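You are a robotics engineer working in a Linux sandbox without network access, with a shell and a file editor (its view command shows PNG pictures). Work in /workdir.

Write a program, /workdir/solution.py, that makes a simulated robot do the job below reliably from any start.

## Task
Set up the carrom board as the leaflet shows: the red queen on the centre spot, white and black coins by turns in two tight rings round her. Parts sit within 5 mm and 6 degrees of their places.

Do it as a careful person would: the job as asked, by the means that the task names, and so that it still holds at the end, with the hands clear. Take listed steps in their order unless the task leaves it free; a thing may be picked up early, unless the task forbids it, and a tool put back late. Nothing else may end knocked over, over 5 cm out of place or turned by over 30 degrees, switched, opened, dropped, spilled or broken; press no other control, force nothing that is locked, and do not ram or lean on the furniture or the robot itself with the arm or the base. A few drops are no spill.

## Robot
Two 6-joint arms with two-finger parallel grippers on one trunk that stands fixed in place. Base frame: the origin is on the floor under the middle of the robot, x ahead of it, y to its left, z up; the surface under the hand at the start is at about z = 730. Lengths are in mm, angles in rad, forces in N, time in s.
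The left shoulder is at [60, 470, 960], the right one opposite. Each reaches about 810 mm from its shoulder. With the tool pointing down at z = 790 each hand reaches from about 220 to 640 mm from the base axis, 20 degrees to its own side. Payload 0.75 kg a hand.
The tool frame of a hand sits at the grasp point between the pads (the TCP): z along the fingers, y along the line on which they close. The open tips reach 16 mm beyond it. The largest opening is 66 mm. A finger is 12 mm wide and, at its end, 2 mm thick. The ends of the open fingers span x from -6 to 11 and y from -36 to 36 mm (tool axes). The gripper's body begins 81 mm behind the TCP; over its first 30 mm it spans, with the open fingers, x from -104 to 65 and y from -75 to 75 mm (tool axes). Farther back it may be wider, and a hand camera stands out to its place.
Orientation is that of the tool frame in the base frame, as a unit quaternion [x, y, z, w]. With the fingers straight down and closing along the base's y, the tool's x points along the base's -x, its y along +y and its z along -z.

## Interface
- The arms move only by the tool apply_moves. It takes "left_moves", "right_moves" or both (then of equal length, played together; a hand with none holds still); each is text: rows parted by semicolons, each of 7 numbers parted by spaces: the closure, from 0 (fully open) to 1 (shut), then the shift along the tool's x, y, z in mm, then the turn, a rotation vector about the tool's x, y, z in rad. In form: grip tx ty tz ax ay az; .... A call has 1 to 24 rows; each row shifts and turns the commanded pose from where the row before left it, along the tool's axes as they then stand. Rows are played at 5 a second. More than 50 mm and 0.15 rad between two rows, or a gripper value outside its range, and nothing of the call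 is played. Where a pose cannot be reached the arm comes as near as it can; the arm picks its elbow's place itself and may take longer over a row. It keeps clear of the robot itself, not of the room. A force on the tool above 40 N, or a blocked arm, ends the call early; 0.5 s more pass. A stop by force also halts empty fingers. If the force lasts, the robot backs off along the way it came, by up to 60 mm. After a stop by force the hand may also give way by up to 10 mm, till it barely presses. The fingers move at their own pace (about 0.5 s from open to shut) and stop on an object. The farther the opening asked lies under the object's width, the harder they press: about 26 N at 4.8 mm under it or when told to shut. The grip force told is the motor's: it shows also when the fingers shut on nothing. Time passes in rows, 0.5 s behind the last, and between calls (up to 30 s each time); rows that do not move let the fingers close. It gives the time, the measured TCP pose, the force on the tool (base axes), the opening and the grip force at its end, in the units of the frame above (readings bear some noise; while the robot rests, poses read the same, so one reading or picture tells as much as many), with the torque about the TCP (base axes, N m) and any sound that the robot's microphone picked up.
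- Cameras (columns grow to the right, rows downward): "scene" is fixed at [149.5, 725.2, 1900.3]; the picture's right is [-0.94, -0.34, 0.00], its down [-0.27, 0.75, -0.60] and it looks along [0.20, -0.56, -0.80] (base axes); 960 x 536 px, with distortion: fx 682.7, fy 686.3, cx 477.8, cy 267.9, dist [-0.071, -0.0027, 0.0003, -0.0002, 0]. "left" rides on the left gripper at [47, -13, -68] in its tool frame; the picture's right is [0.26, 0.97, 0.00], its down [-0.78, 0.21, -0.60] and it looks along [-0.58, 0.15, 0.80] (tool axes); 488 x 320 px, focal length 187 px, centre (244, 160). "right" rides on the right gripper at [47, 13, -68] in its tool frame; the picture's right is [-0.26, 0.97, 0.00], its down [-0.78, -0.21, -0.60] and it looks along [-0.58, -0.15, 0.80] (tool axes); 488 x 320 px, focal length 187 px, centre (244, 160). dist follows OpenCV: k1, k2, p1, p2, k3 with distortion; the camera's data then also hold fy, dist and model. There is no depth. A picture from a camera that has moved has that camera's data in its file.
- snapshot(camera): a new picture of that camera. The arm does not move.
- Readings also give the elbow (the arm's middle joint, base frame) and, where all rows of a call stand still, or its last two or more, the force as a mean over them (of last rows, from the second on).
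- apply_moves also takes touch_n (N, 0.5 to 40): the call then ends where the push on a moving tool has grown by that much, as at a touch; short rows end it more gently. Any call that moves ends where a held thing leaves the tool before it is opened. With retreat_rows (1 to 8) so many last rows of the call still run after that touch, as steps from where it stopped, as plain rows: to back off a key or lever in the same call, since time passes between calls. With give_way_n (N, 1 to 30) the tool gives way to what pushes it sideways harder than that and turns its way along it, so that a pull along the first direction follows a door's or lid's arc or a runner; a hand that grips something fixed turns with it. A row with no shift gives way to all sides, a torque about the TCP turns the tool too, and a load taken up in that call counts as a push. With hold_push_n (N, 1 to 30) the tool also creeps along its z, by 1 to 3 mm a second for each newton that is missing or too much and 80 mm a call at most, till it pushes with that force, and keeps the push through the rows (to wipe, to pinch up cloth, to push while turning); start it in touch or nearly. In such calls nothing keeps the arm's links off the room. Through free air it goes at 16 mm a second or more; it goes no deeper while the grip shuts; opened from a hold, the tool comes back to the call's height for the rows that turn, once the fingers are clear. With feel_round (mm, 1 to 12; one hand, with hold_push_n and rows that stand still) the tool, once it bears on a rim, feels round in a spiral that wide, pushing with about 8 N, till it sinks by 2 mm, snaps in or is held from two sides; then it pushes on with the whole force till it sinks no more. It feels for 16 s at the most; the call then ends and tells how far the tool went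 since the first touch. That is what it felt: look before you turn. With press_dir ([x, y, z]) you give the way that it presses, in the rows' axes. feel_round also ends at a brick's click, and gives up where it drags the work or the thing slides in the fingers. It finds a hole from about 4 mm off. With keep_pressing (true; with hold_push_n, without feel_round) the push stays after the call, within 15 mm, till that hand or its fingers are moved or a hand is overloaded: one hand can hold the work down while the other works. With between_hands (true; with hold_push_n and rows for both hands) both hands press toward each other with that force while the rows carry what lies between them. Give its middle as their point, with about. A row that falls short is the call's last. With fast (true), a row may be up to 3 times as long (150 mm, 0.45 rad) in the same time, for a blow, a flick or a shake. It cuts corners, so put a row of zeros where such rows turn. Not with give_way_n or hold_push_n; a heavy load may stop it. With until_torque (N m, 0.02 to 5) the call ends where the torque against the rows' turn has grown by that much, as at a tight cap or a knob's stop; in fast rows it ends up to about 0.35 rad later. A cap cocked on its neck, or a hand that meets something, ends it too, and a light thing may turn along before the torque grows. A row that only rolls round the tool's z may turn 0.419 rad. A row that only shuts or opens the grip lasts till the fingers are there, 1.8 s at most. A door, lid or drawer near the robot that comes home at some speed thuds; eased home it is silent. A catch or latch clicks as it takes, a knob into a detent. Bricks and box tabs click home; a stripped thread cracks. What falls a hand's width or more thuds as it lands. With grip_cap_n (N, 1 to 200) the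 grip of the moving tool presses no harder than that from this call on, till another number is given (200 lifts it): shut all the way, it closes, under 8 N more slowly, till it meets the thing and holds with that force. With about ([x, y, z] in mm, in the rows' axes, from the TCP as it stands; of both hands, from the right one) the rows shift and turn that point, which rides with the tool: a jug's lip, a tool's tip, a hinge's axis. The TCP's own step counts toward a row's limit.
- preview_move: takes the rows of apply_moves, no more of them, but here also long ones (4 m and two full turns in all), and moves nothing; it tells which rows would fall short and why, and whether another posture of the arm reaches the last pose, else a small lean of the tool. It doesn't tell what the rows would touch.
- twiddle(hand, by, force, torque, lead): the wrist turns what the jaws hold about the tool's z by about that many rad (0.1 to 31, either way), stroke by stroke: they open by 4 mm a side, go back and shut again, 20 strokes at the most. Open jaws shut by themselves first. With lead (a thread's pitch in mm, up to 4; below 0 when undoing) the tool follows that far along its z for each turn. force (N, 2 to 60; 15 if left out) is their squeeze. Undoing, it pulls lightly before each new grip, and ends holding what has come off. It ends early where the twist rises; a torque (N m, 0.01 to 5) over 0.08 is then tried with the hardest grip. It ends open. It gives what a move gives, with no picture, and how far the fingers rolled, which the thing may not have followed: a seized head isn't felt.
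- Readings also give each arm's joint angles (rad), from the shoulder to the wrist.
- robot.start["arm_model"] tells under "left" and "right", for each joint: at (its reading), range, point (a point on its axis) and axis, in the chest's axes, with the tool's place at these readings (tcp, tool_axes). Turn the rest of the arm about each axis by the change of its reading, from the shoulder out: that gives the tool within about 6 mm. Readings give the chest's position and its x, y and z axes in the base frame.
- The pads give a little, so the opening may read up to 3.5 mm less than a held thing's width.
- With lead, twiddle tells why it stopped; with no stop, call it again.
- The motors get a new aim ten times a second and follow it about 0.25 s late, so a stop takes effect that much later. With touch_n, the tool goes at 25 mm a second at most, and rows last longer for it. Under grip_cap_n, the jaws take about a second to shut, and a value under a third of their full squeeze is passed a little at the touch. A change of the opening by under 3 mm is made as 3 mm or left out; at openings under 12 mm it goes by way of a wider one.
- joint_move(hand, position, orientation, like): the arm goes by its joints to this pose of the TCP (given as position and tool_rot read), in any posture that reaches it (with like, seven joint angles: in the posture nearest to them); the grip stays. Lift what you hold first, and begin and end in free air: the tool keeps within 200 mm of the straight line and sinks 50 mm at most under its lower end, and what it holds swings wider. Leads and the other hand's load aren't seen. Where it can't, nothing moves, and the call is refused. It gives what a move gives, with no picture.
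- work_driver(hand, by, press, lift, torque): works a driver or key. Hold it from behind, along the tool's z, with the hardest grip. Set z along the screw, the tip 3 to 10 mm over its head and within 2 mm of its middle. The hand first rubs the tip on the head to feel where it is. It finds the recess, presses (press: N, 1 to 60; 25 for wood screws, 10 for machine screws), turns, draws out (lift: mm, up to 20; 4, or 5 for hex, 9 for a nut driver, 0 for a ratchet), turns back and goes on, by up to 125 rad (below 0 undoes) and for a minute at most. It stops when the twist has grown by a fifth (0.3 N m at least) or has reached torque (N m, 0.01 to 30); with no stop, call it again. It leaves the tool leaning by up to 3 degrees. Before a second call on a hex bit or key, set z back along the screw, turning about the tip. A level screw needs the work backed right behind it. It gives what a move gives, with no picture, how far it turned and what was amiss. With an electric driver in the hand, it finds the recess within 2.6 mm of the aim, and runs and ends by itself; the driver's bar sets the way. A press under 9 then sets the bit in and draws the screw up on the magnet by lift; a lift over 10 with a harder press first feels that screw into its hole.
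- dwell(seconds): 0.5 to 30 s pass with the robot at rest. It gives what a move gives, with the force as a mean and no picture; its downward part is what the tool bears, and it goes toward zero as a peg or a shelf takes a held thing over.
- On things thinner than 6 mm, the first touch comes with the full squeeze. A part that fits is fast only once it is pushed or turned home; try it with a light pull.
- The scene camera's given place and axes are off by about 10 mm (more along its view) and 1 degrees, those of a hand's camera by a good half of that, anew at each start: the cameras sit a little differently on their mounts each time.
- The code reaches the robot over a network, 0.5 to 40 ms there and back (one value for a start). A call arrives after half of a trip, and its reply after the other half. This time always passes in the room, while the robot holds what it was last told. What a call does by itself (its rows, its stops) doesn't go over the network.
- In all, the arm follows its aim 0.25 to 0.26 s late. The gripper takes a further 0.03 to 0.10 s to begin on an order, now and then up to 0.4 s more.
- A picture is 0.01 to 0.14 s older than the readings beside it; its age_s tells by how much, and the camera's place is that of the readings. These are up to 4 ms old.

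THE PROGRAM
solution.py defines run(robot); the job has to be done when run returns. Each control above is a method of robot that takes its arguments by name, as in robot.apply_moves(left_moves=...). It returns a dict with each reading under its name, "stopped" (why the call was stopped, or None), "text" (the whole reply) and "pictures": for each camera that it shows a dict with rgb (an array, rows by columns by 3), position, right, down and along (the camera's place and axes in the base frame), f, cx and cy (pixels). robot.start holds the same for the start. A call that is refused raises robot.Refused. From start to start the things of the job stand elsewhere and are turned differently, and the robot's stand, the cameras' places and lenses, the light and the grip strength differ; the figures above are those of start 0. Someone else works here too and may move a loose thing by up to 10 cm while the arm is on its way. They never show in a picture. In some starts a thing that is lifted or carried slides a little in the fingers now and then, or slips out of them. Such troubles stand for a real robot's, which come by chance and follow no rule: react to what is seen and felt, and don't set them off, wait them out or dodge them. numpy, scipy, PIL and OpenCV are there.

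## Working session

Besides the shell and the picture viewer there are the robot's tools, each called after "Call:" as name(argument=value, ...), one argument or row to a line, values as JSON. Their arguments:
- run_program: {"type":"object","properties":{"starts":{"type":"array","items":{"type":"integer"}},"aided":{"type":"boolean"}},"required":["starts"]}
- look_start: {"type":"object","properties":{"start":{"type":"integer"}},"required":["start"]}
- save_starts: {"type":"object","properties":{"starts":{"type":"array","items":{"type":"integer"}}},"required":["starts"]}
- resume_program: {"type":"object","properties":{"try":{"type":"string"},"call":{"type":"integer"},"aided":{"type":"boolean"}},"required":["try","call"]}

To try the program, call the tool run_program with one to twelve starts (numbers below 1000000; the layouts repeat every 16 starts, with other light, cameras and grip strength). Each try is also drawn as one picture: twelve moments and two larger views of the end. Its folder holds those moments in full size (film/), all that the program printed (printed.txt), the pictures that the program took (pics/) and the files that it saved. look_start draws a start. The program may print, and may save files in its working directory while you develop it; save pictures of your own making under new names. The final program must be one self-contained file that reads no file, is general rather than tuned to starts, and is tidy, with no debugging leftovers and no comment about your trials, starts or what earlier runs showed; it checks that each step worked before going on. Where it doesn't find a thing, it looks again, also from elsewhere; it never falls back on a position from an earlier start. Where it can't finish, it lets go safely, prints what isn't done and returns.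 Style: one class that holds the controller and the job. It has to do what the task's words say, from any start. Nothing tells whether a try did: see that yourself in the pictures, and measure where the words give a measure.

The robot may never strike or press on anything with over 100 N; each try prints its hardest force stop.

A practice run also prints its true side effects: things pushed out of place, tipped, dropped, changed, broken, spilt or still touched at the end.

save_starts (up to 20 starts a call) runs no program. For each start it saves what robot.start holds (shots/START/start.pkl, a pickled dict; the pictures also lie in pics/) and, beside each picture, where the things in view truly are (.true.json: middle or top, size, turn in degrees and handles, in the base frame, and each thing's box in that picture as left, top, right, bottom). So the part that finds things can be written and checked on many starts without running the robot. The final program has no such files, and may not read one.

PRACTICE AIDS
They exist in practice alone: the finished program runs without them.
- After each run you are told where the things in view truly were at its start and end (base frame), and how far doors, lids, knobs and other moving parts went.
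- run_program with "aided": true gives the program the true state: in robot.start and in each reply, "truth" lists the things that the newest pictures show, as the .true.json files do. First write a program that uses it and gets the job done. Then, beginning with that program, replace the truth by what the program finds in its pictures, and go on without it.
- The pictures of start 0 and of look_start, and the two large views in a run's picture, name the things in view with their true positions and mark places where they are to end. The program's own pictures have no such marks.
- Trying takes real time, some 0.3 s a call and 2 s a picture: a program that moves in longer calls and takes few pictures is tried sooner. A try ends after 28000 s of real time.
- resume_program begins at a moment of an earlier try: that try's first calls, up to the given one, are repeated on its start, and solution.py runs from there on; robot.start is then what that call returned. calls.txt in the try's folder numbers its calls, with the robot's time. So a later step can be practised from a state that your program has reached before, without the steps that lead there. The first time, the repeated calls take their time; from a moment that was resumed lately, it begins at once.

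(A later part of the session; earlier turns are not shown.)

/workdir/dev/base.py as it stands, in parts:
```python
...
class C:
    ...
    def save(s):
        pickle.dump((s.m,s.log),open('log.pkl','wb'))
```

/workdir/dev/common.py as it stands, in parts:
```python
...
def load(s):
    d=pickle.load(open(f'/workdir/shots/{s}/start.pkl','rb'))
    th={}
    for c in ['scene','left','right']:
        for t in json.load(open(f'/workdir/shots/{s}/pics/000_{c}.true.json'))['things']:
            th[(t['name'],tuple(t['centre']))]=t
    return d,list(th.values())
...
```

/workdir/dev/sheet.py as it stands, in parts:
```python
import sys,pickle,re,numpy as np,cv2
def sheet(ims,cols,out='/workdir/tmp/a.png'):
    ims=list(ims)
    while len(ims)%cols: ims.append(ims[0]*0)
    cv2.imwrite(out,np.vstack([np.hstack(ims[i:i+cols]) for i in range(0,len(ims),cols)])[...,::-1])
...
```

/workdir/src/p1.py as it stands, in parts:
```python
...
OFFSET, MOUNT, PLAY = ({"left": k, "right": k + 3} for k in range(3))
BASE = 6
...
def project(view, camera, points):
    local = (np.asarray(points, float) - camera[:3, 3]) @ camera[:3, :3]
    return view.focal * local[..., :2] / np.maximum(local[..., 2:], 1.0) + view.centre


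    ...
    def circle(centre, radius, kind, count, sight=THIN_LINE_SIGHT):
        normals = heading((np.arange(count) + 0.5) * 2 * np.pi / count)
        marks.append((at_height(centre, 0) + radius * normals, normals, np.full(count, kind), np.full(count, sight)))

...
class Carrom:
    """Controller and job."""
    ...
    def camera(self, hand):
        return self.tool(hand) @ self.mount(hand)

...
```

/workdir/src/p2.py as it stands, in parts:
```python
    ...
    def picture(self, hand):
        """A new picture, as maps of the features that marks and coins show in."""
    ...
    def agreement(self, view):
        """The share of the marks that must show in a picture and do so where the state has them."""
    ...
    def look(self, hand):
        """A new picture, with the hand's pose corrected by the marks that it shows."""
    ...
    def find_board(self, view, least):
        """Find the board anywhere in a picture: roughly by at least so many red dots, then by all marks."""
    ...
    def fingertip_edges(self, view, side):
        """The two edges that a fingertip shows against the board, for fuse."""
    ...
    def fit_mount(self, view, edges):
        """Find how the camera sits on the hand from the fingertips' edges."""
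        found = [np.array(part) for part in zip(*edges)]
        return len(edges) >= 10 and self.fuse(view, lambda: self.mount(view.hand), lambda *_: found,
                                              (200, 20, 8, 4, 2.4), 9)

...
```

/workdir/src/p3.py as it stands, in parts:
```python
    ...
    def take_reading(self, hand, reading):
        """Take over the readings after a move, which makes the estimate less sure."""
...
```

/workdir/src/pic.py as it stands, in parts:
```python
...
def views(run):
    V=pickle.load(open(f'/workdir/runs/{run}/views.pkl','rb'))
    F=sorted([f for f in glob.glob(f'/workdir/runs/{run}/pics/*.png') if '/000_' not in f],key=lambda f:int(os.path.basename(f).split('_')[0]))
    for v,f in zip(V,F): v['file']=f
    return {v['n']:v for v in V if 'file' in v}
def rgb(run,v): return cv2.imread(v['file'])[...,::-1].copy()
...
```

```bash
cd /workdir/src; cat p4.py
```

```text
    # ---- Keeping track of the coins

    def note_coins(self, view, middle, span):
        """Bring the list of coins up to date with what a picture shows."""
        found = self.find_coins(view, middle, span)
        self.coins = [coin for coin in self.coins
                      if all(distance(coin.at, new.at) > (13 if coin.tilted else 22) for new in found)]
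        for coin in self.coins:
            outline = self.rings(view, coin.at, [RADIUS])
            in_view = sample(view.clear, outline).mean() > 0.85 and distance(coin.at, middle) < span - 5
            if in_view and not coin.tilted and not self.shows(view, coin):
                self.forget(coin)
        self.coins += found

    def forget(self, coin):
        self.coins = [other for other in self.coins if other is not coin]
        self.last_seen[coin.kind] = coin.at

    def refit(self, view, coin, slack=14.0):
        """Measure a coin anew from close by."""
        if coin.tilted:
            fits = [fit for fit in self.find_tilted(view, coin.kind) if distance(fit.at, coin.at) < slack]
        else:
            fits = self.find_coins(view, coin.at, slack, 0.0) + [self.fit_coin(view, coin.at, 2.0)]
        fits = [fit for fit in fits if fit and fit.kind == coin.kind]
        if fits:
            coin.at = max(fits, key=lambda fit: fit.support).at
        elif coin.tilted or not self.shows(view, coin):
            self.forget(coin)
            raise Interrupted(f"a {coin.kind} coin is no longer where it was seen")

    def look_over(self, point, height=110.0):
        """Look at the coins round a point with the hand on that side."""
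        hand = "left" if point[1] > 150 else "right"
        self.use(hand)
        if not self.held[hand]:
            self.opening[hand] = FULL_OPEN
        heel = at_height(point - 25 * heading(self.easy_bearing(hand, point)), height)
        self.travel(hand, self.easy_stance(hand, heel))
        view = self.look(hand)
        self.note_coins(view, point, 1.5 * height)
        return view

    def check_calibration(self, view):
        """Have the hands calibrated anew if a picture of the board does not show it where it should be."""
        if not view.on_board and self.recalibrations_left:
            self.recalibrations_left -= 1
            self.calibrated = set()
            raise Interrupted("the board is not where it was")

    def inspect(self):
        """Measure the pattern."""
        self.check_calibration(self.look_over(np.zeros(3), 90.0))

    def failures(self, coin):
        """How often a coin has been tried in vain where it lies."""
        return sum(distance(coin.at, at) < 10 for at in self.tried)

    def count(self, kind):
        return sum(coin.kind == kind and self.failures(coin) < 3 for coin in self.coins)

    def lacks(self, kind):
        return self.count(kind) < self.stock[kind]

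    def search(self, kind):
        """Look round till all coins of a kind are known, beginning where one was seen last."""
        start, checked = self.last_seen[kind], [coin.at for coin in self.coins if coin.tilted]
        for point in [start, *sorted(LOOKOUTS, key=lambda point: distance(point, start))]:
            view = self.look_over(point)
            for suspect in self.find_tilted(view, kind)[:3] if self.lacks(kind) else []:
                if self.lacks(kind) and all(distance(suspect.at, at) > 20 for at in checked):
                    checked.append(suspect.at)
                    nearer = self.find_tilted(self.look_over(suspect.at, 55.0), kind)
                    if self.lacks(kind):
                        self.coins += [coin for coin in nearer if distance(coin.at, suspect.at) < 15][:1]
            if not self.lacks(kind):
                return
        self.stock[kind] = self.count(kind)

    def laid(self, place):
        """The coin that lies on this place or nearly, or None."""
        return next((coin for coin in self.coins if coin.kind == place.kind and not coin.tilted
                     and distance(coin.at, place.at) < 14), None)

    def loose_coins(self):
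        laid = [self.laid(place) for place in self.places]
        return [coin for coin in self.coins if not any(coin is other for other in laid)]

    def room_along(self, start, end, moving=None):
        """How near the middle of any other coin a straight way comes."""
        return min([distance_from_way(coin.at, start, end) for coin in self.coins if coin is not moving] + [99.0])

    # ---- Handling one coin

    def clearance(self, stance, others):
        """The least gap between the open hand and the frame, the robot's stand or these coins."""
        sections = (-6, 5, 2, 16), (-8, 7, 6, 8), (-10, 10, 13, -8)
        fingers = [(x, side * (PICK_OPENING / 2 + y), z) for side in (-1, 1)
                   for back, front, y, z in sections for x in (back, 0, front)]
        body = [(-112, y, z) for y in (-25, 25) for z in (-120, -85)]
        points = transform(self.tool_at(stance), fingers + body)
        in_base = transform(np.linalg.inv(self.base()), points)
        out = off_centre(points)
        gaps = [np.max([out - FRAME_OUTER, FRAME_INNER - out, points[:, 2] - FRAME_TOP], 0),
                np.maximum(in_base[:, 0] - STAND_FRONT, in_base[:, 2] - STAND_TOP)]
        gaps += [np.maximum(distance(points, coin.at) - RADIUS, points[:, 2] - coin.at[2] - THICKNESS)
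                 for coin in others]
        return np.min(gaps)

    def plan_grip(self, hand, coin):
        """The best stance in which to grip a coin and its clearance, or None.

        After a failure the fingers close along one or the other side of the
        trays, in case they met a rim.
        """
        others = [other for other in self.coins if other is not coin and distance(other.at, coin.at) < 70]
        wanted = (self.easy_bearing(hand, coin.at), SIDE[hand] * np.pi / 2, 0.0)[self.failures(coin) % 3]
        plans = []
        for swing in np.arange(LEAST_SWING, 1.75, 0.08):
            bearing = self.azimuth(hand, coin.at) + SIDE[hand] * swing
            tilt = self.least_tilt(hand, coin.at, bearing)
            if tilt:
                stance = np.r_[coin.at - GRIP_OFFSET * heading(bearing), bearing, tilt]
                room = self.clearance(stance, others)
                plans.append((2 * abs(bearing - wanted) + 5 * tilt - min(room, 6), stance, room))
        return min(plans, key=lambda plan: plan[0])[1:] if plans else None

    def straddle(self, hand, coin, stance):
        """Bring the open fingers down round a coin; whether they got there."""
        forward = heading(stance[3])
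        seat = (3 * coin.tilted - GRIP_OFFSET) * forward
        self.opening[hand] = PICK_OPENING
        self.approach(hand, stance, *((35, 45) if coin.tilted else (10, 30)))
        self.refit(self.look(hand), coin)
        if coin.tilted:
            self.approach(hand, np.r_[coin.at + seat, stance[3:]], 3, 32)
            self.look(hand)
        self.nudge(hand, coin.at + seat - (1 if coin.tilted else 5) * forward + (0, 0, 11))
        for attempt in range(5):
            view = self.look(hand)
            if not coin.tilted:
                self.refit(view, coin)
            miss = coin.at + seat - self.heel(hand)
            if (abs(miss @ forward) < 2.3 and distance(miss, (0, 0)) < 3.2 and miss[2] > -1.8) or attempt == 4:
                break
            self.nudge(hand, self.heel(hand) + miss - 0.2 * (miss @ forward) * forward - (0, 0, 1), 0.02, learn=False)
        return distance(miss, (0, 0)) < 5 and miss[2] > -4

    def pick(self, hand, coin, stance):
        """Grip a coin and lift it; one that is tilted or was missed before is tried from wherever the fingers get."""
        self.use(hand)
        if not self.straddle(hand, coin, stance) and not coin.tilted and self.failures(coin) < 3:
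            raise Interrupted(f"the fingers did not get down round a {coin.kind} coin")
        self.set_opening(hand, 0.0)
        across_edge, across_faces = 24 < self.width(hand) < 31.5, 5 < self.width(hand) < 8.5
        if not across_edge and not across_faces:
            self.set_opening(hand, PICK_OPENING)
            raise Interrupted(f"the fingers missed a {coin.kind} coin")
        self.forget(coin)
        self.tried = [at for at in self.tried if distance(at, coin.at) > RADIUS]
        self.held[hand] = SimpleNamespace(kind=coin.kind, tilted=coin.tilted or across_faces, tilt=stance[4])
        self.withdraw(hand, 4, self.carry_height(coin.at) - min(coin.at[2], self.heel(hand)[2]))

    def holding(self, hand):
        return self.opening[hand] == 0 and self.width(hand) > 3.5

    def carry_height(self, point):
        """Coins are carried low, where a fall does least harm, but clear of what lies in the way."""
        if abs(off_centre(point) - FRAME_MIDDLE) < 65:
            return FRAME_TOP + 13
        below = [coin.at[2] + (2 * RADIUS if coin.tilted else THICKNESS)
                 for coin in self.loose_coins() if distance(coin.at, point) < 65]
        return max(below + [0.0]) + 12

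    def carry(self, hand, stance):
        """Take the held coin to just above a stance, past the pockets and round the pattern."""
        here, forward = self.stance(hand), heading(stance[3])
        lane = 14.0
        if distance(stance, (0, 0)) < RING_ROAD:
            lane = max(lane, stance[:3] @ forward + np.sqrt(RING_ROAD ** 2 - np.cross(stance[:3], forward)[2] ** 2))
        entry = stance[:3] - lane * forward
        angles = [(np.arctan2(y, x) - LAY_BEARING) % (2 * np.pi) + LAY_BEARING for x, y in (here[:2], entry[:2])]
        radii = np.clip([distance(here, (0, 0)), distance(entry, (0, 0))], RING_ROAD, 175)
        if distance(here, (0, 0)) > 190:
            off_diagonal = angles[0] % (np.pi / 2) - np.pi / 4
            angles[0] += np.copysign(max(0.0, 0.38 - abs(off_diagonal)), off_diagonal)
        count = int(abs(angles[1] - angles[0]) / 0.19) + 2
        arc = np.linspace(*radii, count)[:, None] * heading(np.linspace(*angles, count))
        corners = [at_height(here, 0), *arc, stance[:3] - 14 * forward]
        points = [point for start, end in zip(corners, corners[1:]) if distance(start, end) > 3
                  for point in self.divided(start, end, 27)]
        turning = np.minimum(1, np.arange(1, len(points) + 1) / max(1, len(points) - lane / 27))
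        way = [np.r_[at_height(point, self.carry_height(point)), here[3:] + share * (stance[3:] - here[3:])]
               for point, share in zip(points, turning)]
        self.arrive(hand, way, stance, 7, 10)

    def set_down(self, hand, spot, bearing):
        """Carry the held coin to a spot on the board and let go; the fingers stay round it."""
        held = self.held[hand]
        tilt = max(held.tilt, self.least_tilt(hand, spot, bearing) or MOST_TILT)
        stance = np.r_[spot - GRIP_OFFSET * heading(bearing), bearing, tilt]
        self.carry(hand, stance)
        self.check_calibration(self.look(hand))
        for _ in range(3):
            if self.heel(hand)[2] > 1.5 and not held.tilted:
                self.nudge(hand, stance[:3], learn=False)
        if not self.holding(hand):
            raise Interrupted(f"a {held.kind} coin slipped from the fingers")
        if held.tilted:
            self.tip_out(hand)
        else:
            self.set_opening(hand, PICK_OPENING)
        self.held[hand] = None
        self.coins.append(new_coin(held.kind, at_height(self.heel(hand) + GRIP_OFFSET * heading(bearing), 0), 1.0))
        return self.coins[-1]

    def tip_out(self, hand):
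        """Let go of a coin that was gripped on edge with the hand leaning, so that it falls flat."""
        level = self.command[hand]
        bearing = self.stance(hand)[3]
        lean = 0.55 * SIDE[hand] * heading(bearing) - 0.28 * heading(bearing + np.pi / 2)
        self.play(hand, self.rows_to(hand, shifted(level, np.r_[lean, 0, 0, 3])))
        self.set_opening(hand, PICK_OPENING)
        self.play(hand, self.rows_to(hand, shifted(self.command[hand], np.array([0, 0, 0, 0, 0, 30.0])))
                  + self.rows_to(hand, shifted(level, np.array([0, 0, 0, 0, 0, 30.0]))))
        self.relax(hand)

    def put_aside(self, hand):
        """Set the held coin down on a free spot, if possible on one that both hands reach."""
        def merit(spot):
            in_reach = self.least_tilt(hand, spot, self.easy_bearing(hand, spot)) is not None
            return in_reach, min(self.room_along(spot, spot), 54)

        spot = max(SIDING * heading(SIDING_ANGLES), key=merit)
        self.use(hand)
        coin = self.set_down(hand, spot, self.easy_bearing(hand, spot))
        self.withdraw(hand, 10, 36)
        self.refit(self.look(hand), coin)

    def lay(self, place):
        """Set the held coin down short of its place and push it home ahead of the narrowed fingers."""
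        bearing = np.interp(distance(place.at, self.shoulder("right")), (690, 735),
                            (LAY_BEARING, self.straight_bearing("right", place.at)))
        forward, short = heading(bearing), 22.0
        while (self.least_tilt("right", place.at - short * forward, bearing) or np.pi) > self.held["right"].tilt + 0.05:
            short += 2
        coin = self.set_down("right", place.at - short * forward, bearing)
        for _ in range(3):
            self.nudge("right", coin.at - (PUSH_OFFSET + 5) * forward + (0, 0, 1.5), 0.05)
            self.refit(self.look("right"), coin)
            if (coin.at - self.heel("right")) @ forward > PUSH_OFFSET + 0.5:
                break
        self.opening["right"] = NARROW_OPENING
        self.nudge("right", at_height(self.heel("right"), min(self.heel("right")[2], 0.0)), learn=False)
        ahead = PUSH_OFFSET * forward
        for _ in range(12):
            left = (place.at - coin.at) @ forward
            if left < 0.9:
                break
            goal = place.at - max(0.0, 0.3 * left - 0.6, left - 30) * forward
            self.nudge("right", at_height(goal - ahead, 0), np.clip(left / 900, 0.005, 0.025), learn=False)
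            coin.at = at_height(self.heel("right") + ahead, 0)
            self.refit(self.look("right"), coin)
            ahead = at_height(coin.at - self.heel("right"), 0)
            # Fingers that have ridden up on the coin push it on as they come down.
            on_the_board = np.interp(self.stance("right")[4], (LEAST_TILT, MOST_TILT), (24.5, 19.5))
            ahead += max(0.0, on_the_board - ahead @ forward) * forward
        self.withdraw("right", 25, 30)
        self.inspect()

    def can_drag(self, point):
        return self.least_tilt("right", point, self.straight_bearing("right", point)) is not None

    def drag(self, coin, target):
        """Draw a coin over the board with the fingertips resting on its top, where they hide it."""
        far = distance(coin.at, self.shoulder("right")) > 640
        bearing = (self.straight_bearing if far else self.easy_bearing)("right", coin.at)
        forward = heading(bearing)
        seat = (0, 0, THICKNESS) - GRIP_OFFSET * forward
        stance = np.r_[coin.at + seat, bearing, self.least_tilt("right", coin.at, bearing) or MOST_TILT]
        self.use("right")
        self.opening["right"] = DRAG_OPENING
        self.approach("right", stance, 14, 22)
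        self.refit(self.look("right"), coin)
        for short, height in ((3, 8), (0.5, 4), (0, -3)):
            self.nudge("right", coin.at + seat - short * forward + (0, 0, height), 0.02, learn=False)
            self.look("right")
        seat = self.heel("right") - coin.at
        for _ in range(14):
            left = distance(coin.at, target)
            if left < 0.8:
                break
            step = (target - coin.at) * min(0.9, 25 / left)
            height = min(seat[2], THICKNESS - 1) - min(0.3 + 0.15 * left, 4.0)
            self.nudge("right", at_height(self.heel("right") + step, coin.at[2] + height),
                       np.clip(left / 600, 0.005, 0.03), learn=False)
            self.look("right")
            coin.at = at_height(self.heel("right") - seat, coin.at[2])
        self.relax("right")
        self.withdraw("right", 0, 30)
        if distance(coin.at, (0, 0)) > 90:
            self.look_over(coin.at, 90.0)
        self.inspect()

    # ---- The job

    def from_base(self, point):
        return transform(self.base(), point)

    def search_board(self):
        """Look for the board from several places within the right hand's reach."""
        for point in ((470, -190, 910), (430, -120, 880), (500, -300, 900), (400, -20, 900), (380, -250, 950)):
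            self.travel("right", self.easy_stance("right", self.from_base(point), 0.56))
            if self.find_board(self.picture("right"), 3):
                return
        raise Unfinished("the board was not found")

    def learn_mount(self, hand):
        """Learn how the camera sits on the hand from the fingertips, seen against the board."""
        if hand in self.fingertips and self.fit_mount(*self.fingertips[hand]):
            return
        edges = []
        for count, point in enumerate(CALIBRATION[hand]):
            self.travel(hand, self.easy_stance(hand, np.array(point)))
            for opening in (FULL_OPEN, 46, 28):
                self.set_opening(hand, opening)
                view = self.picture(hand)
                edges += self.fingertip_edges(view, -1) + self.fingertip_edges(view, 1)
            if count and self.fit_mount(view, edges):
                self.fingertips[hand] = view, edges
                return
        raise Unfinished(f"the {hand} fingertips were not made out")

    def learn_offsets(self, hand):
        """Learn the joints' offsets from looks at the board in different postures."""
        found = False
        if not self.held[hand]:
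            self.opening[hand] = PICK_OPENING
        for count, point in enumerate(CALIBRATION[hand][2:] + CALIBRATION[hand]):
            self.travel(hand, self.easy_stance(hand, np.array(point), 0.45))
            found = (found and self.look(hand).on_board) or self.find_board(self.picture(hand), 2)
            if found and count >= 3:
                return
        raise Unfinished(f"the {hand} hand's camera did not find the board")

    def prepare(self):
        """Find the board and calibrate the hands, taking nothing for known."""
        for hand in HANDS:
            self.active = hand
            move = self.jump if self.command[hand] is None else self.travel
            move(hand, self.easy_stance(hand, self.from_base((420, -SIDE[hand] * 400, 930))))
        self.state, self.covariance = first_estimate()
        self.coins, self.tried, self.calibrated = [], [], set()
        self.search_board()
        for hand in reversed(HANDS):
            self.use(hand)
            self.learn_mount(hand)
            self.learn_offsets(hand)
            self.calibrated.add(hand)
        self.inspect()

    def fetch(self, coins):
        """Pick up the handiest of these coins; if all are hemmed in, draw one into the open."""
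        options = []
        for coin in coins:
            for rank, hand in enumerate(("right", "left") if coin.at[1] < 170 else ("left",)):
                plan = self.failures(coin) < 9 and self.plan_grip(hand, coin)
                if plan:
                    options.append(((self.failures(coin), -min(plan[1], 1.0), off_centre(coin.at) > FRAME_INNER,
                                     rank, coin.support < 0.6, -coin.at[0]), hand, coin, *plan))
        if not options:
            raise Unfinished(f"a {coins[0].kind} coin cannot be picked up")
        _, hand, coin, stance, room = min(options, key=lambda option: option[0])
        self.tried.append(coin.at)
        on_board = off_centre(coin.at) < FRAME_INNER and not coin.tilted
        if room < 0.5 and on_board and self.can_drag(coin.at) and self.failures(coin) % 3:
            self.clear_away(coin)
        else:
            self.pick(hand, coin, stance)

    def clear_away(self, coin):
        """Draw a coin to a free spot outside the ring road."""
        spots = [radius * heading(angle) for radius in (150, 180) for angle in np.arange(2.0, 6.0, 0.1)]

        def cost(spot):
            start = coin.at + 6 * (spot - coin.at) / (distance(spot, coin.at) + 1e-9)
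            return (distance(spot, coin.at) - 20 * min(self.room_along(start, spot, coin), 33)
                    - 10 * min(self.room_along(spot, spot, coin), 55) + 300 * (distance(spot, coin.at) < 20))

        self.drag(coin, min(filter(self.can_drag, spots), key=cost))

    def obstacles(self, place):
        """The coins in the way of filling a place: loose ones near the pattern and laid ones behind it."""
        forward = heading(LAY_BEARING)
        empty = [other.at for other in self.places if not self.laid(other)]
        loose = [coin for coin in self.loose_coins() if distance(coin.at, empty).min() < 33
                 or (distance(coin.at, (0, 0)) < RING_ROAD + 20 and coin.at @ forward < 40)]
        behind = [self.laid(other) for other in self.places
                  if self.laid(other) and (place.at - other.at) @ forward > 0.45 * distance(place.at, other.at)]
        return loose + behind

    def error(self, place):
        return distance(self.laid(place).at, place.at) if self.laid(place) else np.inf

    def fill(self, place):
        """Take the next step towards filling a place."""
        spares = [coin for coin in self.loose_coins() if coin.kind == place.kind]
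        obstacles = self.obstacles(place)
        strays = [coin for coin in spares if distance(coin.at, place.at) < 110 and not coin.tilted
                  and self.can_drag(coin.at) and self.room_along(coin.at, place.at, coin) > 26]
        if len(obstacles) > 1 and strays and place.repairs < 3 and self.can_drag(place.at):
            self.repair(place, strays[0])
        elif obstacles or spares:
            self.fetch(obstacles or spares)
        else:
            self.stock[place.kind] = self.count(place.kind) + 1
            self.search(place.kind)
            if not any(coin.kind == place.kind for coin in self.loose_coins()):
                raise Unfinished(f"a {place.kind} coin was not found")

    def repair(self, place, coin):
        place.repairs += 1
        self.drag(coin, place.at)

    def advance(self):
        """Do what is needed next; False once nothing is."""
        empty = next((place for place in self.places if not self.laid(place)), None)
        off = [place for place in self.places if self.laid(place) and place.repairs < 6
               and self.error(place) > 2.8 + 0.25 * place.repairs and self.can_drag(self.laid(place).at)]
        missing = [kind for kind in ("black", "white", "red") if self.lacks(kind)]
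        held = self.held["right"]
        if len(self.calibrated) < len(HANDS):
            self.prepare()
        elif held and empty and held.kind == empty.kind and not held.tilted and not self.obstacles(empty):
            self.lay(empty)
        elif held or self.held["left"]:
            self.put_aside("right" if held else "left")
        elif missing:
            self.search(missing[0])
        elif off:
            worst = max(off, key=self.error)
            self.repair(worst, self.laid(worst))
        elif empty:
            self.fill(empty)
        else:
            return False
        return True

    def get_clear(self, hand):
        """Rise from where a step broke off, and note whether the held coin is lost."""
        if self.held[hand] and not self.holding(hand):
            self.last_seen[self.held[hand].kind], self.held[hand] = at_height(self.heel(hand), 0), None
        if not self.held[hand] and self.opening[hand] == 0:
            self.opening[hand] = PICK_OPENING
        self.rise(hand)

    def recover(self):
        """After a step broke off: get clear, and see what became of the coins."""
        spot = at_height(self.heel(self.active), 0)
        self.get_clear(self.active)
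        if len(self.calibrated) == len(HANDS):
            self.look_over(spot)
            self.inspect()

    def work(self):
        shaken = False
        for _ in range(MOST_STEPS):
            try:
                if shaken:
                    self.recover()
                shaken = False
                if not self.advance():
                    return
            except Interrupted as reason:
                print(f"Beginning anew: {reason}.")
                shaken = True
        raise Unfinished("too many steps went wrong")

    def leave(self, hand):
        """Set down what the hand still holds and take it off the board."""
        for _ in range(3):
            try:
                self.get_clear(hand)
                if self.held[hand]:
                    self.put_aside(hand)
                self.park(hand)
                return
            except Interrupted as reason:
                print(f"While leaving: {reason}.")

    def set_up(self):
        try:
            self.work()
        except Unfinished as reason:
            print(f"Giving up: {reason}.")
        self.recalibrations_left = 0
        for hand in sorted(HANDS, key=lambda hand: hand != self.active):
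            self.leave(hand)
        wrong = [place for place in self.places if self.error(place) > TOLERANCE]
        for place in wrong:
            print(f"Not done: the {place.kind} coin at {place.at[:2].round()} mm from the centre spot.")
        if not wrong:
            print(f"The board is set up; no coin is more than {max(map(self.error, self.places)):.1f} mm off.")


def run(robot):
    Carrom(robot).set_up()
```

```bash
cd /workdir/src; cat t25.py; cat dbg.py; cat x_move.py; cat mk.sh; cat lg.sh; ls /workdir; ls /workdir/tries 2>/dev/null | tail -30
```

```text
exec(open('ds.py').read())
import time
for run in sys.argv[1:]:
    V=views(run);st=int(run.split('start')[1])
    start=pickle.load(open(f'/workdir/shots/{st%16}/start.pkl','rb'))
    R=SimpleNamespace(start=start);c=Carrom(R);c.reading=dict(start)
    L=open(f'/workdir/runs/{run}/log.txt').read().split('\n')
    shove=min([int(l.split()[0]) for l in L if 'SHOVE' in l]+[400])
    edges={'left':[],'right':[]};found={};log=[];second=[];lost=[];D=[]
    T=c.track_board
    def tb(view,before,reaches,*a):
        ok=T(view,before,reaches,*a)
        if ok and reaches[0]==14: second.append(n)
        return ok
    c.track_board=tb
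    for n,v in V.items():
        if n>=shove: break
        h=v['hand'];r=dict(c.reading);r[h+'_joint angles']=np.insert(v['q'],2,0);r[h+'_grip_width']=v['width'];c.take_reading(h,r)
        R.snapshot=lambda camera:{'pictures':{camera:dict(rgb=rgb(run,v),f=v['f'],cx=244,cy=160)}}
        c.coins=[SimpleNamespace(kind=k,at=a) for k,a in v['coins']]
        if not log:
            view=c.picture(h);log.append('F%d:%.2f'%(c.find_board(view,3),c.agreement(view)))
        elif edges[h] is not None and v['phase']=='' and (h=='right' or abs(v['width']-44)>1.2 or len(edges[h])) and not found.get(h+'m'):
            view=c.picture(h);edges[h].append(c.fingertip_edges(view,-1)+c.fingertip_edges(view,1))
            if len(edges[h])==6: found[h+'m']=True;log.append('M%d'%c.fit_mount(view,sum(edges[h],[])))
        elif v['phase']=='':
            ok=found.get(h) and (view:=c.look(h)).on_board;tag='L'
            if not ok: view=c.picture(h);ok=c.find_board(view,2);tag='F'
            found[h]=ok;log.append('%s%d:%.2f'%(tag,ok,c.agreement(view)))
        else:
            view=c.look(h)
            if v['on'] and not view.on_board: lost.append('%d%s'%(n,v['phase'][:2]))
            if view.on_board: D.append(np.linalg.norm(c.heel(h)-transform(v['tool'],HEEL)))
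    print(run,*log,'| second',second,'lost',lost,'diff',np.percentile(D,[50,100]),flush=True)


import pickle, time, traceback, sys
np.set_printoptions(precision=1,suppress=True,linewidth=220,sign=' ')
class Counted:
    def __init__(s,r): s.r=r;s.n=0;s.start=r.start;s.Refused=r.Refused;s.truth=None
    def __getattr__(s,k):
        f=getattr(s.r,k)
        def g(**kw):
            s.n+=1;x=f(**kw)
            if k=='snapshot': s.truth=x.get('truth')
            return x
        return g
class Dbg(Carrom):
    def __init__(s,r):
        s.f=open('log.txt','w');s.V=[];s.phase='';s.t0=time.time();s.ev=[];super().__init__(r)
    def L(s,*a):
        print(s.robot.n,*a,file=s.f,flush=True)
    def picture(s,h):
        v=super().picture(h);s.V.append(dict(n=s.robot.n,hand=h,phase=s.phase,f=v.focal,fits=[],width=s.width(h),q=s.joints(h),held=s.held[h] and s.held[h].kind,truth=s.robot.truth));s.rec(v);return v
    def rec(s,v):
        s.V[-1].update(camera=v.camera,on=v.on_board,tool=s.tool(v.hand),mount=s.mount(v.hand),state=s.state.copy(),coins=[(c.kind,c.at) for c in s.coins])
    def look(s,h):
        a=s.heel(h);v=super().look(h);s.rec(v);st=s.stance(h)
        s.L('   look',int(v.on_board),'heel',st[:3],np.degrees(st[3:]),'corr',st[:3]-a);return v
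    def find_board(s,v,least):
        ok=super().find_board(v,least);s.rec(v);s.L('find_board',ok,s.state[BASE][2:]*[57.3,1,1,1]);return ok
    def fit_mount(s,v,E):
        ok=super().fit_mount(v,E);s.L('mount',ok,s.mount(v.hand)[:3,3],np.array([(project(v,s.mount(v.hand),p)-u)@n for p,u,n in E]));return ok
    def fit_coin(s,v,guess,*a,**k):
        c=super().fit_coin(v,guess,*a,**k)
        if c: s.V[-1]['fits'].append((c.kind,guess,c.at,c.support))
        return c
    def refit(s,v,coin,*a):
        s.V[-1]['refit']=(coin.kind,coin.at,a);super().refit(v,coin,*a);d=coin.at-s.heel(v.hand);b=s.stance(v.hand)[3];F=s.V[-1]['fits']
        s.L('     coin',coin.at,'rel',np.array([d@heading(b),d@heading(b+np.pi/2),d[2]]),'sup %.2f'%(F and F[0][3] or 0))
    def note_coins(s,v,*a):
        s.V[-1]['note']=a;old=list(s.coins);super().note_coins(v,*a);F=[c for c in s.coins if not any(c is o for o in old)];s.L('     seen',' '.join('%s%.1f,%.1f,%.0f(%.1f)'%(k.kind[0],*k.at,k.support) for k in F))
    def errs(s):
        return ' '.join('%s%.1f'%(p.kind[0],distance(s.laid(p).at,p.at)) if s.laid(p) else '-' for p in s.places)
    def inspect(s):
        s.phase='inspect';super().inspect();s.L('STATE',s.errs(),'| loose',''.join(sorted(c.kind[0] for c in s.loose_coins())))
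    def drive(s,h,path,learn=True):
        q0=s.true_joints(h);super().drive(h,path,learn);q=s.true_joints(h)
        s.L('  drive',h[0],len(path),'goal',s.heel(h,path[-1]),'err',s.heel(h)-s.heel(h,path[-1]),'dq',np.round(1e3*(path[-1]-q0)).astype(int),'lag',np.round(1e3*(s.aim[h]-s.joints(h))).astype(int))
    def set_opening(s,h,w):
        super().set_opening(h,w);s.L('  opening',h[0],w,s.width(h),s.reading[h+'_grip_force'])
    def order(s,h,/,*a,**k):
        try: super().order(h,*a,**k)
        except Interrupted as e:
            s.L('STOP',str(e)[:90],s.heel(h));raise
    def pick(s,h,coin,st):
        s.phase='pick';s.L('PICK',h,coin.kind,coin.at,np.degrees(st[3:]),'up'*coin.tilted,'t',s.reading['clock'],round(time.time()-s.t0));super().pick(h,coin,st)
    def advance(s):
        if s.robot.n>LIMIT: raise SystemExit
        return super().advance()
    def lay(s,p):
        s.phase='lay';s.L('LAY',p.at);super().lay(p)
    def put_aside(s,h):
        s.phase='aside';s.L('ASIDE',h);super().put_aside(h)
    def drag(s,c,t):
        s.phase='drag';s.L('DRAG',c.kind,c.at,t);s.ev.append('drag%d'%s.robot.n);super().drag(c,t)
    def search(s,k):
        s.phase='search';s.L('SEARCH',k,s.count(k),s.last_seen[k]);s.ev.append('search%d'%s.robot.n);super().search(k)
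    def recover(s):
        s.phase='recover';s.L('RECOVER');s.ev.append('recover%d'%s.robot.n);super().recover()
def run(robot):
    c=Dbg(Counted(robot))
    try: c.set_up()
    except SystemExit: pass
    except BaseException: traceback.print_exc(file=sys.stdout)
    pickle.dump(c.V,open('views.pkl','wb'))
    print('calls',c.robot.n,'real',round(time.time()-c.t0),'err',c.errs(),'|',*c.ev)

class Exp(Dbg):
    count_carry=0
    def shove(s):
        rng=np.random.default_rng(s.robot.n)
        old=s.base();size=[8,25,60,90][s.count_carry%4];a=rng.uniform(0,7)
        move=shifted(np.eye(4),np.r_[0,0,rng.uniform(-1,1)*size/500,size*heading(a)])
        s.state[BASE]=step_between(np.eye(4),move@old)
        for c in s.coins:
            if off_centre(c.at)>FRAME_OUTER: c.at=transform(move,c.at)
        s.L('SHOVE',size);s.ev.append('SHOVE%d:%d'%(s.robot.n,size))
    def pick(s,h,coin,st):
        if off_centre(coin.at)>FRAME_OUTER:
            s.n_off=getattr(s,'n_off',0)+1
        super().pick(h,coin,st)
        if off_centre(coin.at)>FRAME_OUTER and s.n_off in (3,6,9,12):
            s.shove();s.count_carry+=1
Dbg=Exp
#!/bin/bash
# mk.sh [limit|final]
cd /workdir/src
if [ "$1" = final ]; then cat p1.py p2.py p3.py p4.py > ../solution.py
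else (cat p1.py p2.py p3.py p4.py dbg.py; echo "LIMIT=${1:-99999}") > ../solution.py; fi
python3 -m py_compile ../solution.py && echo built
#!/bin/bash
# lg.sh run from to
awk -v a=$2 -v b=$3 '$1>=a && $1<=b' /workdir/runs/$1/log.txt | sed -E 's/ +/ /g; s/\[ /[/g; s/ \]/]/g' | cut -c1-${4:-200}
__pycache__
dev
pics
runs
shots
solution.py
src
start0
tmp
```

```bash
cd /workdir/src; cat ds.py; ./mk.sh final; time python3 t25.py 021_start9 021_start14; ./lg.sh 021_start9 0 45 170
```

```text
import sys
sys.argv=sys.argv[:1]+sys.argv[1:]
exec(open('/workdir/src/pic.py').read().split("if __name__")[0])
KIND={'white carrom coin':'white','black carrom coin':'black','red queen':'red'}
def truth(v):
    T=v['truth'] or []
    b=[t for t in T if t['name']=='carrom board']
    if not b: return None
    o=np.array(b[0]['centre']);R=turn([0,0,-np.radians(b[0]['yaw']+90)])
    return [(KIND[t['name']],R@(np.array(t['centre'])-o)-(0,0,4),t.get('tilt',0)) for t in T if t['name'] in KIND]
def patch(view,at,half=24,step=0.4):
    s=np.arange(-half,half,step);g=at_height(np.stack(np.meshgrid(s,s),-1)+at[:2],at[2]+7.3)
    px=project(view,view.camera,g)
    return np.uint8(np.clip(sample(view.image,px)-4,0,255)*(0.4+0.6*sample(view.clear,px))[...,None])
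built
021_start9 F1:0.73 M1 F1:0.96 F0:0.02 F0:0.02 F0:0.06 M1 F1:1.00 L1:1.00 L1:1.00 L1:1.00 | second [47, 49, 70, 85, 93, 99, 102, 124] lost ['52se', '54se', '58se', '77pi', '79pi', '81pi', '136re'] diff [0.41 0.98]
021_start14 F1:0.98 M1 F1:0.97 L1:1.00 L1:1.00 L1:1.00 M1 F1:1.00 L1:1.00 L1:1.00 L1:1.00 | second [22, 24, 26] lost [] diff [0.17 0.2 ]
3 drive r 8 goal [-80. -90. 166.] err [-0.1 -0.8 -0.9] dq [403 265 -251 221 -257 108] lag [5 -6 -15 1 -4 3]
4 find_board True [7.5 -662.6 29.2 -744.]
5 drive r 8 goal [-40. -110. 60.] err [-0.4 -1.6 -1.8] dq [-73 520 -611 -322 168 556] lag [-1 -8 -14 -2 0 4]
6 opening r 66.0 65.9 0.1
8 opening r 46 45.9 0.0
10 opening r 28 28.1 0.2
12 drive r 4 goal [-110. -20. 60.] err [-0.5 -1.6 -1.1] dq [195 -2 1 1 -3 2] lag [3 -5 -17 3 1 -1]
13 opening r 66.0 65.9 0.0
15 opening r 46 45.9 0.0
17 opening r 28 28.1 0.0
18 mount True [42.2 5.3 -68.6] [-0.5 -0.3 0.4 0.4 0.5 -0.5 -0. -0.2 0.1 -0.1 0.1 -0.1 -0.5 -0.2 0.5 0.4 0.3 -0. -0.3 0.2 -0.1 0. 1.9 -0.2]
19 drive r 5 goal [-60. -60. 130.] err [1. 0.8 2.] dq [-135 -135 40 62 -5 -47] lag [-1 -49 -9 0 0 5]
20 find_board True [5.5 -663.7 65. -744.2]
21 drive r 8 goal [-110. 100. 60.] err [0.5 -0.2 -2.] dq [278 382 -481 -24 40 108] lag [4 -15 -3 1 -2 1]
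22 look 1 heel [-99.1 103.9 60.1] [67.7 25.6] corr [10.4 4.1 2.1]
23 drive r 14 goal [-140. -150. 60.] err [0.6 0.3 0.8] dq [-390 -584 1124 379 -398 -669] lag [-1 -43 1 1 -6 -2]
24 look 1 heel [-136.6 -148.4 61.6] [62.9 26.3] corr [2.8 1.4 0.9]
25 drive r 11 goal [40. -170. 70.] err [0. -0.2 -1.9] dq [-89 419 -830 -349 278 663] lag [-4 -11 -8 4 2 -1]
26 look 1 heel [38. -176.5 67.3] [38.5 25.7] corr [-2. -6.4 -0.8]
27 drive r 8 goal [-70. -260. 90.] err [0.8 -0.3 1.1] dq [-111 -381 597 44 -65 -238] lag [-1 -43 1 1 -6 1]
28 drive l 20 goal [-111.3 111. 69.9] err [-1.6 0.8 -5.1] dq [678 1061 -1358 -86 -45 666] lag [2 -16 -3 0 -8 2]
29 opening l 66.0 65.9 0.0
31 opening l 46 45.9 0.1
33 opening l 28 28.1 0.1
35 drive l 2 goal [-70.4 120.3 60.] err [-1.9 1.2 -5.5] dq [-65 32 8 126 -162 -104] lag [-4 -16 -2 11 -11 -10]
36 opening l 66.0 65.9 0.1
38 opening l 46 45.9 0.0
40 opening l 28 28.1 0.1
41 mount True [49.9 -16.4 -65.] [0. -0.2 -0.1 -0. 0. 0.3 -0.1 0.4 -0.3 -0. 0. -0.3 0.1 -0.3 -0.1 -0. 0. 0.3 -0.1 0. -0.2 -0. 0.1 0.4]
42 drive l 6 goal [-120.5 130.4 139.9] err [-0.4 0.1 -1.4] dq [56 -182 2 -172 328 158] lag [1 -56 -10 2 0 0]
43 find_board True [0.1 -634.7 101. -745.5]
44 drive l 6 goal [-100. 110. 60.] err [1.8 -1.5 0.9] dq [-5 64 133 21 -181 -81] lag [-2 -10 3 -2 2 -3]
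45 look 1 heel [-98.3 107.5 62.3] [-64.1 26.2] corr [-0.1 -1. 1.3]
real	0m3.898s
user	0m3.915s
sys	0m0.139s
```

```bash
cd /workdir/src; cat pic.py | head -60; cat > t26.py <<'E'
exec(open('ds.py').read())
np.set_printoptions(precision=3,suppress=True,linewidth=200)
run=sys.argv[1]
V=views(run);st=int(run.split('start')[1])
start=pickle.load(open(f'/workdir/shots/{st%16}/start.pkl','rb'))
R=SimpleNamespace(start=start);c=Carrom(R);c.reading=dict(start)
out=[]
def show(view,tag):
    im=cv2.resize(np.uint8(np.clip(view.image-4,0,255)),None,fx=2,fy=2,interpolation=cv2.INTER_CUBIC)
    for p in project(view,c.camera(view.hand),c.marks)*2+0.5:
        if 0<p[0]<976 and 0<p[1]<640: cv2.circle(im,tuple(int(x) for x in p.round()),1,(0,255,0),-1)
    cv2.putText(im,tag,(5,20),0,0.7,(255,255,0),2);out.append(im)
edges=[]
for n,v in V.items():
    if n>26: break
    h=v['hand'];r=dict(c.reading);r[h+'_joint angles']=np.insert(v['q'],2,0);r[h+'_grip_width']=v['width'];c.take_reading(h,r)
    R.snapshot=lambda camera:{'pictures':{camera:dict(rgb=rgb(run,v),f=v['f'],cx=244,cy=160)}}
    view=c.picture(h)
    if n==4 or n==20:
        ok=c.find_board(view,3);print(n,ok,c.agreement(view));print(c.state[[1,3,6]] if 0 else c.state[[OFFSET[h],MOUNT[h],BASE]]);show(view,str(n))
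    elif n<20:
        edges+=c.fingertip_edges(view,-1)+c.fingertip_edges(view,1)
        if n==18: print(c.fit_mount(view,edges));print(c.state[[OFFSET[h],MOUNT[h],BASE]])
    else:
        ok=c.look(h).on_board;print(n,ok,c.agreement(view));print(c.state[[OFFSET[h],MOUNT[h],BASE]]);show(view,str(n))
out=out[:4]
from PIL import Image
Image.fromarray(np.vstack([np.hstack(out[:2]),np.hstack(out[2:4])])).save('/workdir/tmp/a.png')
E
python3 t26.py 021_start9
```

```text
import sys,pickle,os,glob
sys.path.insert(0,'/workdir/dev')
exec(open('/workdir/src/p1.py').read()+open('/workdir/src/p2.py').read()+open('/workdir/src/p3.py').read()+open('/workdir/src/p4.py').read())
from sheet import sheet
np.set_printoptions(precision=2,suppress=True,linewidth=180)
def views(run):
    V=pickle.load(open(f'/workdir/runs/{run}/views.pkl','rb'))
    F=sorted([f for f in glob.glob(f'/workdir/runs/{run}/pics/*.png') if '/000_' not in f],key=lambda f:int(os.path.basename(f).split('_')[0]))
    for v,f in zip(V,F): v['file']=f
    return {v['n']:v for v in V if 'file' in v}
def rgb(run,v): return cv2.imread(v['file'])[...,::-1].copy()
def replay(run,v):
    c=Carrom.__new__(Carrom);c.marks,c.mark_normals,c.mark_kinds,c.mark_sights=board_marks()
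    c.robot=SimpleNamespace(snapshot=lambda camera:{'pictures':{camera:dict(rgb=rgb(run,v),f=v['f'],cx=244,cy=160)}})
    c.camera=lambda h:v['camera'];c.mount=lambda h:v['mount'];c.width=lambda h:v['width'];c.tool=lambda h:v['tool']
    c.queen_laid=True;c.coins=[SimpleNamespace(kind=k,at=a) for k,a in v['coins']];c.held={v['hand']:None}
    return c,c.picture(v['hand'])
def dots(im,U,col,k,o):
    for u in U:
        cv2.circle(im,tuple(int(x) for x in np.clip((u-o+.5)*k-.5,-9,9999).round()),1 if k>2 else 0,col,-1)
if __name__=='__main__':
    run=sys.argv[1];V=views(run);ims=[];mode=sys.argv[2]
    k,o,sz,cols={'z':(3,np.array([140,20]),(200,170),3),'f':(1,np.array([0,0]),(488,320),4),'m':(2,np.array([110,0]),(260,200),3)}[mode[0]]
    for n in sys.argv[3:]:
        for n in([m for m in V if int(n.split('-')[0])<=m<=int(n.split('-')[-1])]):
            v=V[n];c,view=replay(run,v)
            im=cv2.resize(rgb(run,v)[o[1]:o[1]+sz[1],o[0]:o[0]+sz[0]],None,fx=k,fy=k,interpolation=cv2.INTER_CUBIC)
            if 'o' in mode:
                for kind,g,at,s in v['fits']:
                    if at is not None: dots(im,c.rings(view,at,[14.3])[:,0],{'white':(0,0,255),'black':(255,255,0),'red':(0,255,255)}[kind],k,o)
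                if v['on']: dots(im,project(view,view.camera,c.marks),(0,255,0),k,o)
            cv2.putText(im,str(n),(5,im.shape[0]-8),0,0.7,(0,255,255),2);ims.append(im)
    sheet(ims,min(cols,len(ims)))
4 True 0.7272727272727273
[[   0.017   -0.       0.007   -0.015   -0.029   -0.008]
 [  -0.005    0.001    0.       0.253   -6.59     3.336]
 [  -0.      -0.       0.127 -661.075   19.199 -744.13 ]]
True
[[   0.019    0.003    0.008   -0.011   -0.041    0.003]
 [  -0.004   -0.002   -0.006   -5.411   -6.12    -1.175]
 [  -0.      -0.       0.136 -662.063   19.894 -744.17 ]]
20 True 0.9574468085106383
[[  -0.       0.031   -0.058   -0.056    0.065    0.02 ]
 [  -0.044    0.011   -0.015   -6.305  -10.089   -1.891]
 [  -0.      -0.       0.114 -660.345   40.515 -744.308]]
22 False 0.024242424242424242
[[  -0.       0.031   -0.058   -0.056    0.065    0.02 ]
 [  -0.044    0.011   -0.015   -6.305  -10.089   -1.891]
 [  -0.      -0.       0.114 -660.345   40.515 -744.308]]
24 True 1.0
[[  -0.002    0.029   -0.051   -0.054    0.064    0.019]
 [  -0.044    0.011   -0.015   -6.331  -10.062   -1.883]
 [  -0.      -0.       0.112 -666.571   45.587 -744.24 ]]
26 True 0.9942857142857143
[[  -0.005    0.024   -0.053   -0.054    0.066    0.006]
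 [  -0.042    0.007   -0.015   -6.02    -9.959   -1.666]
 [  -0.      -0.       0.106 -666.168   39.764 -744.591]]
```

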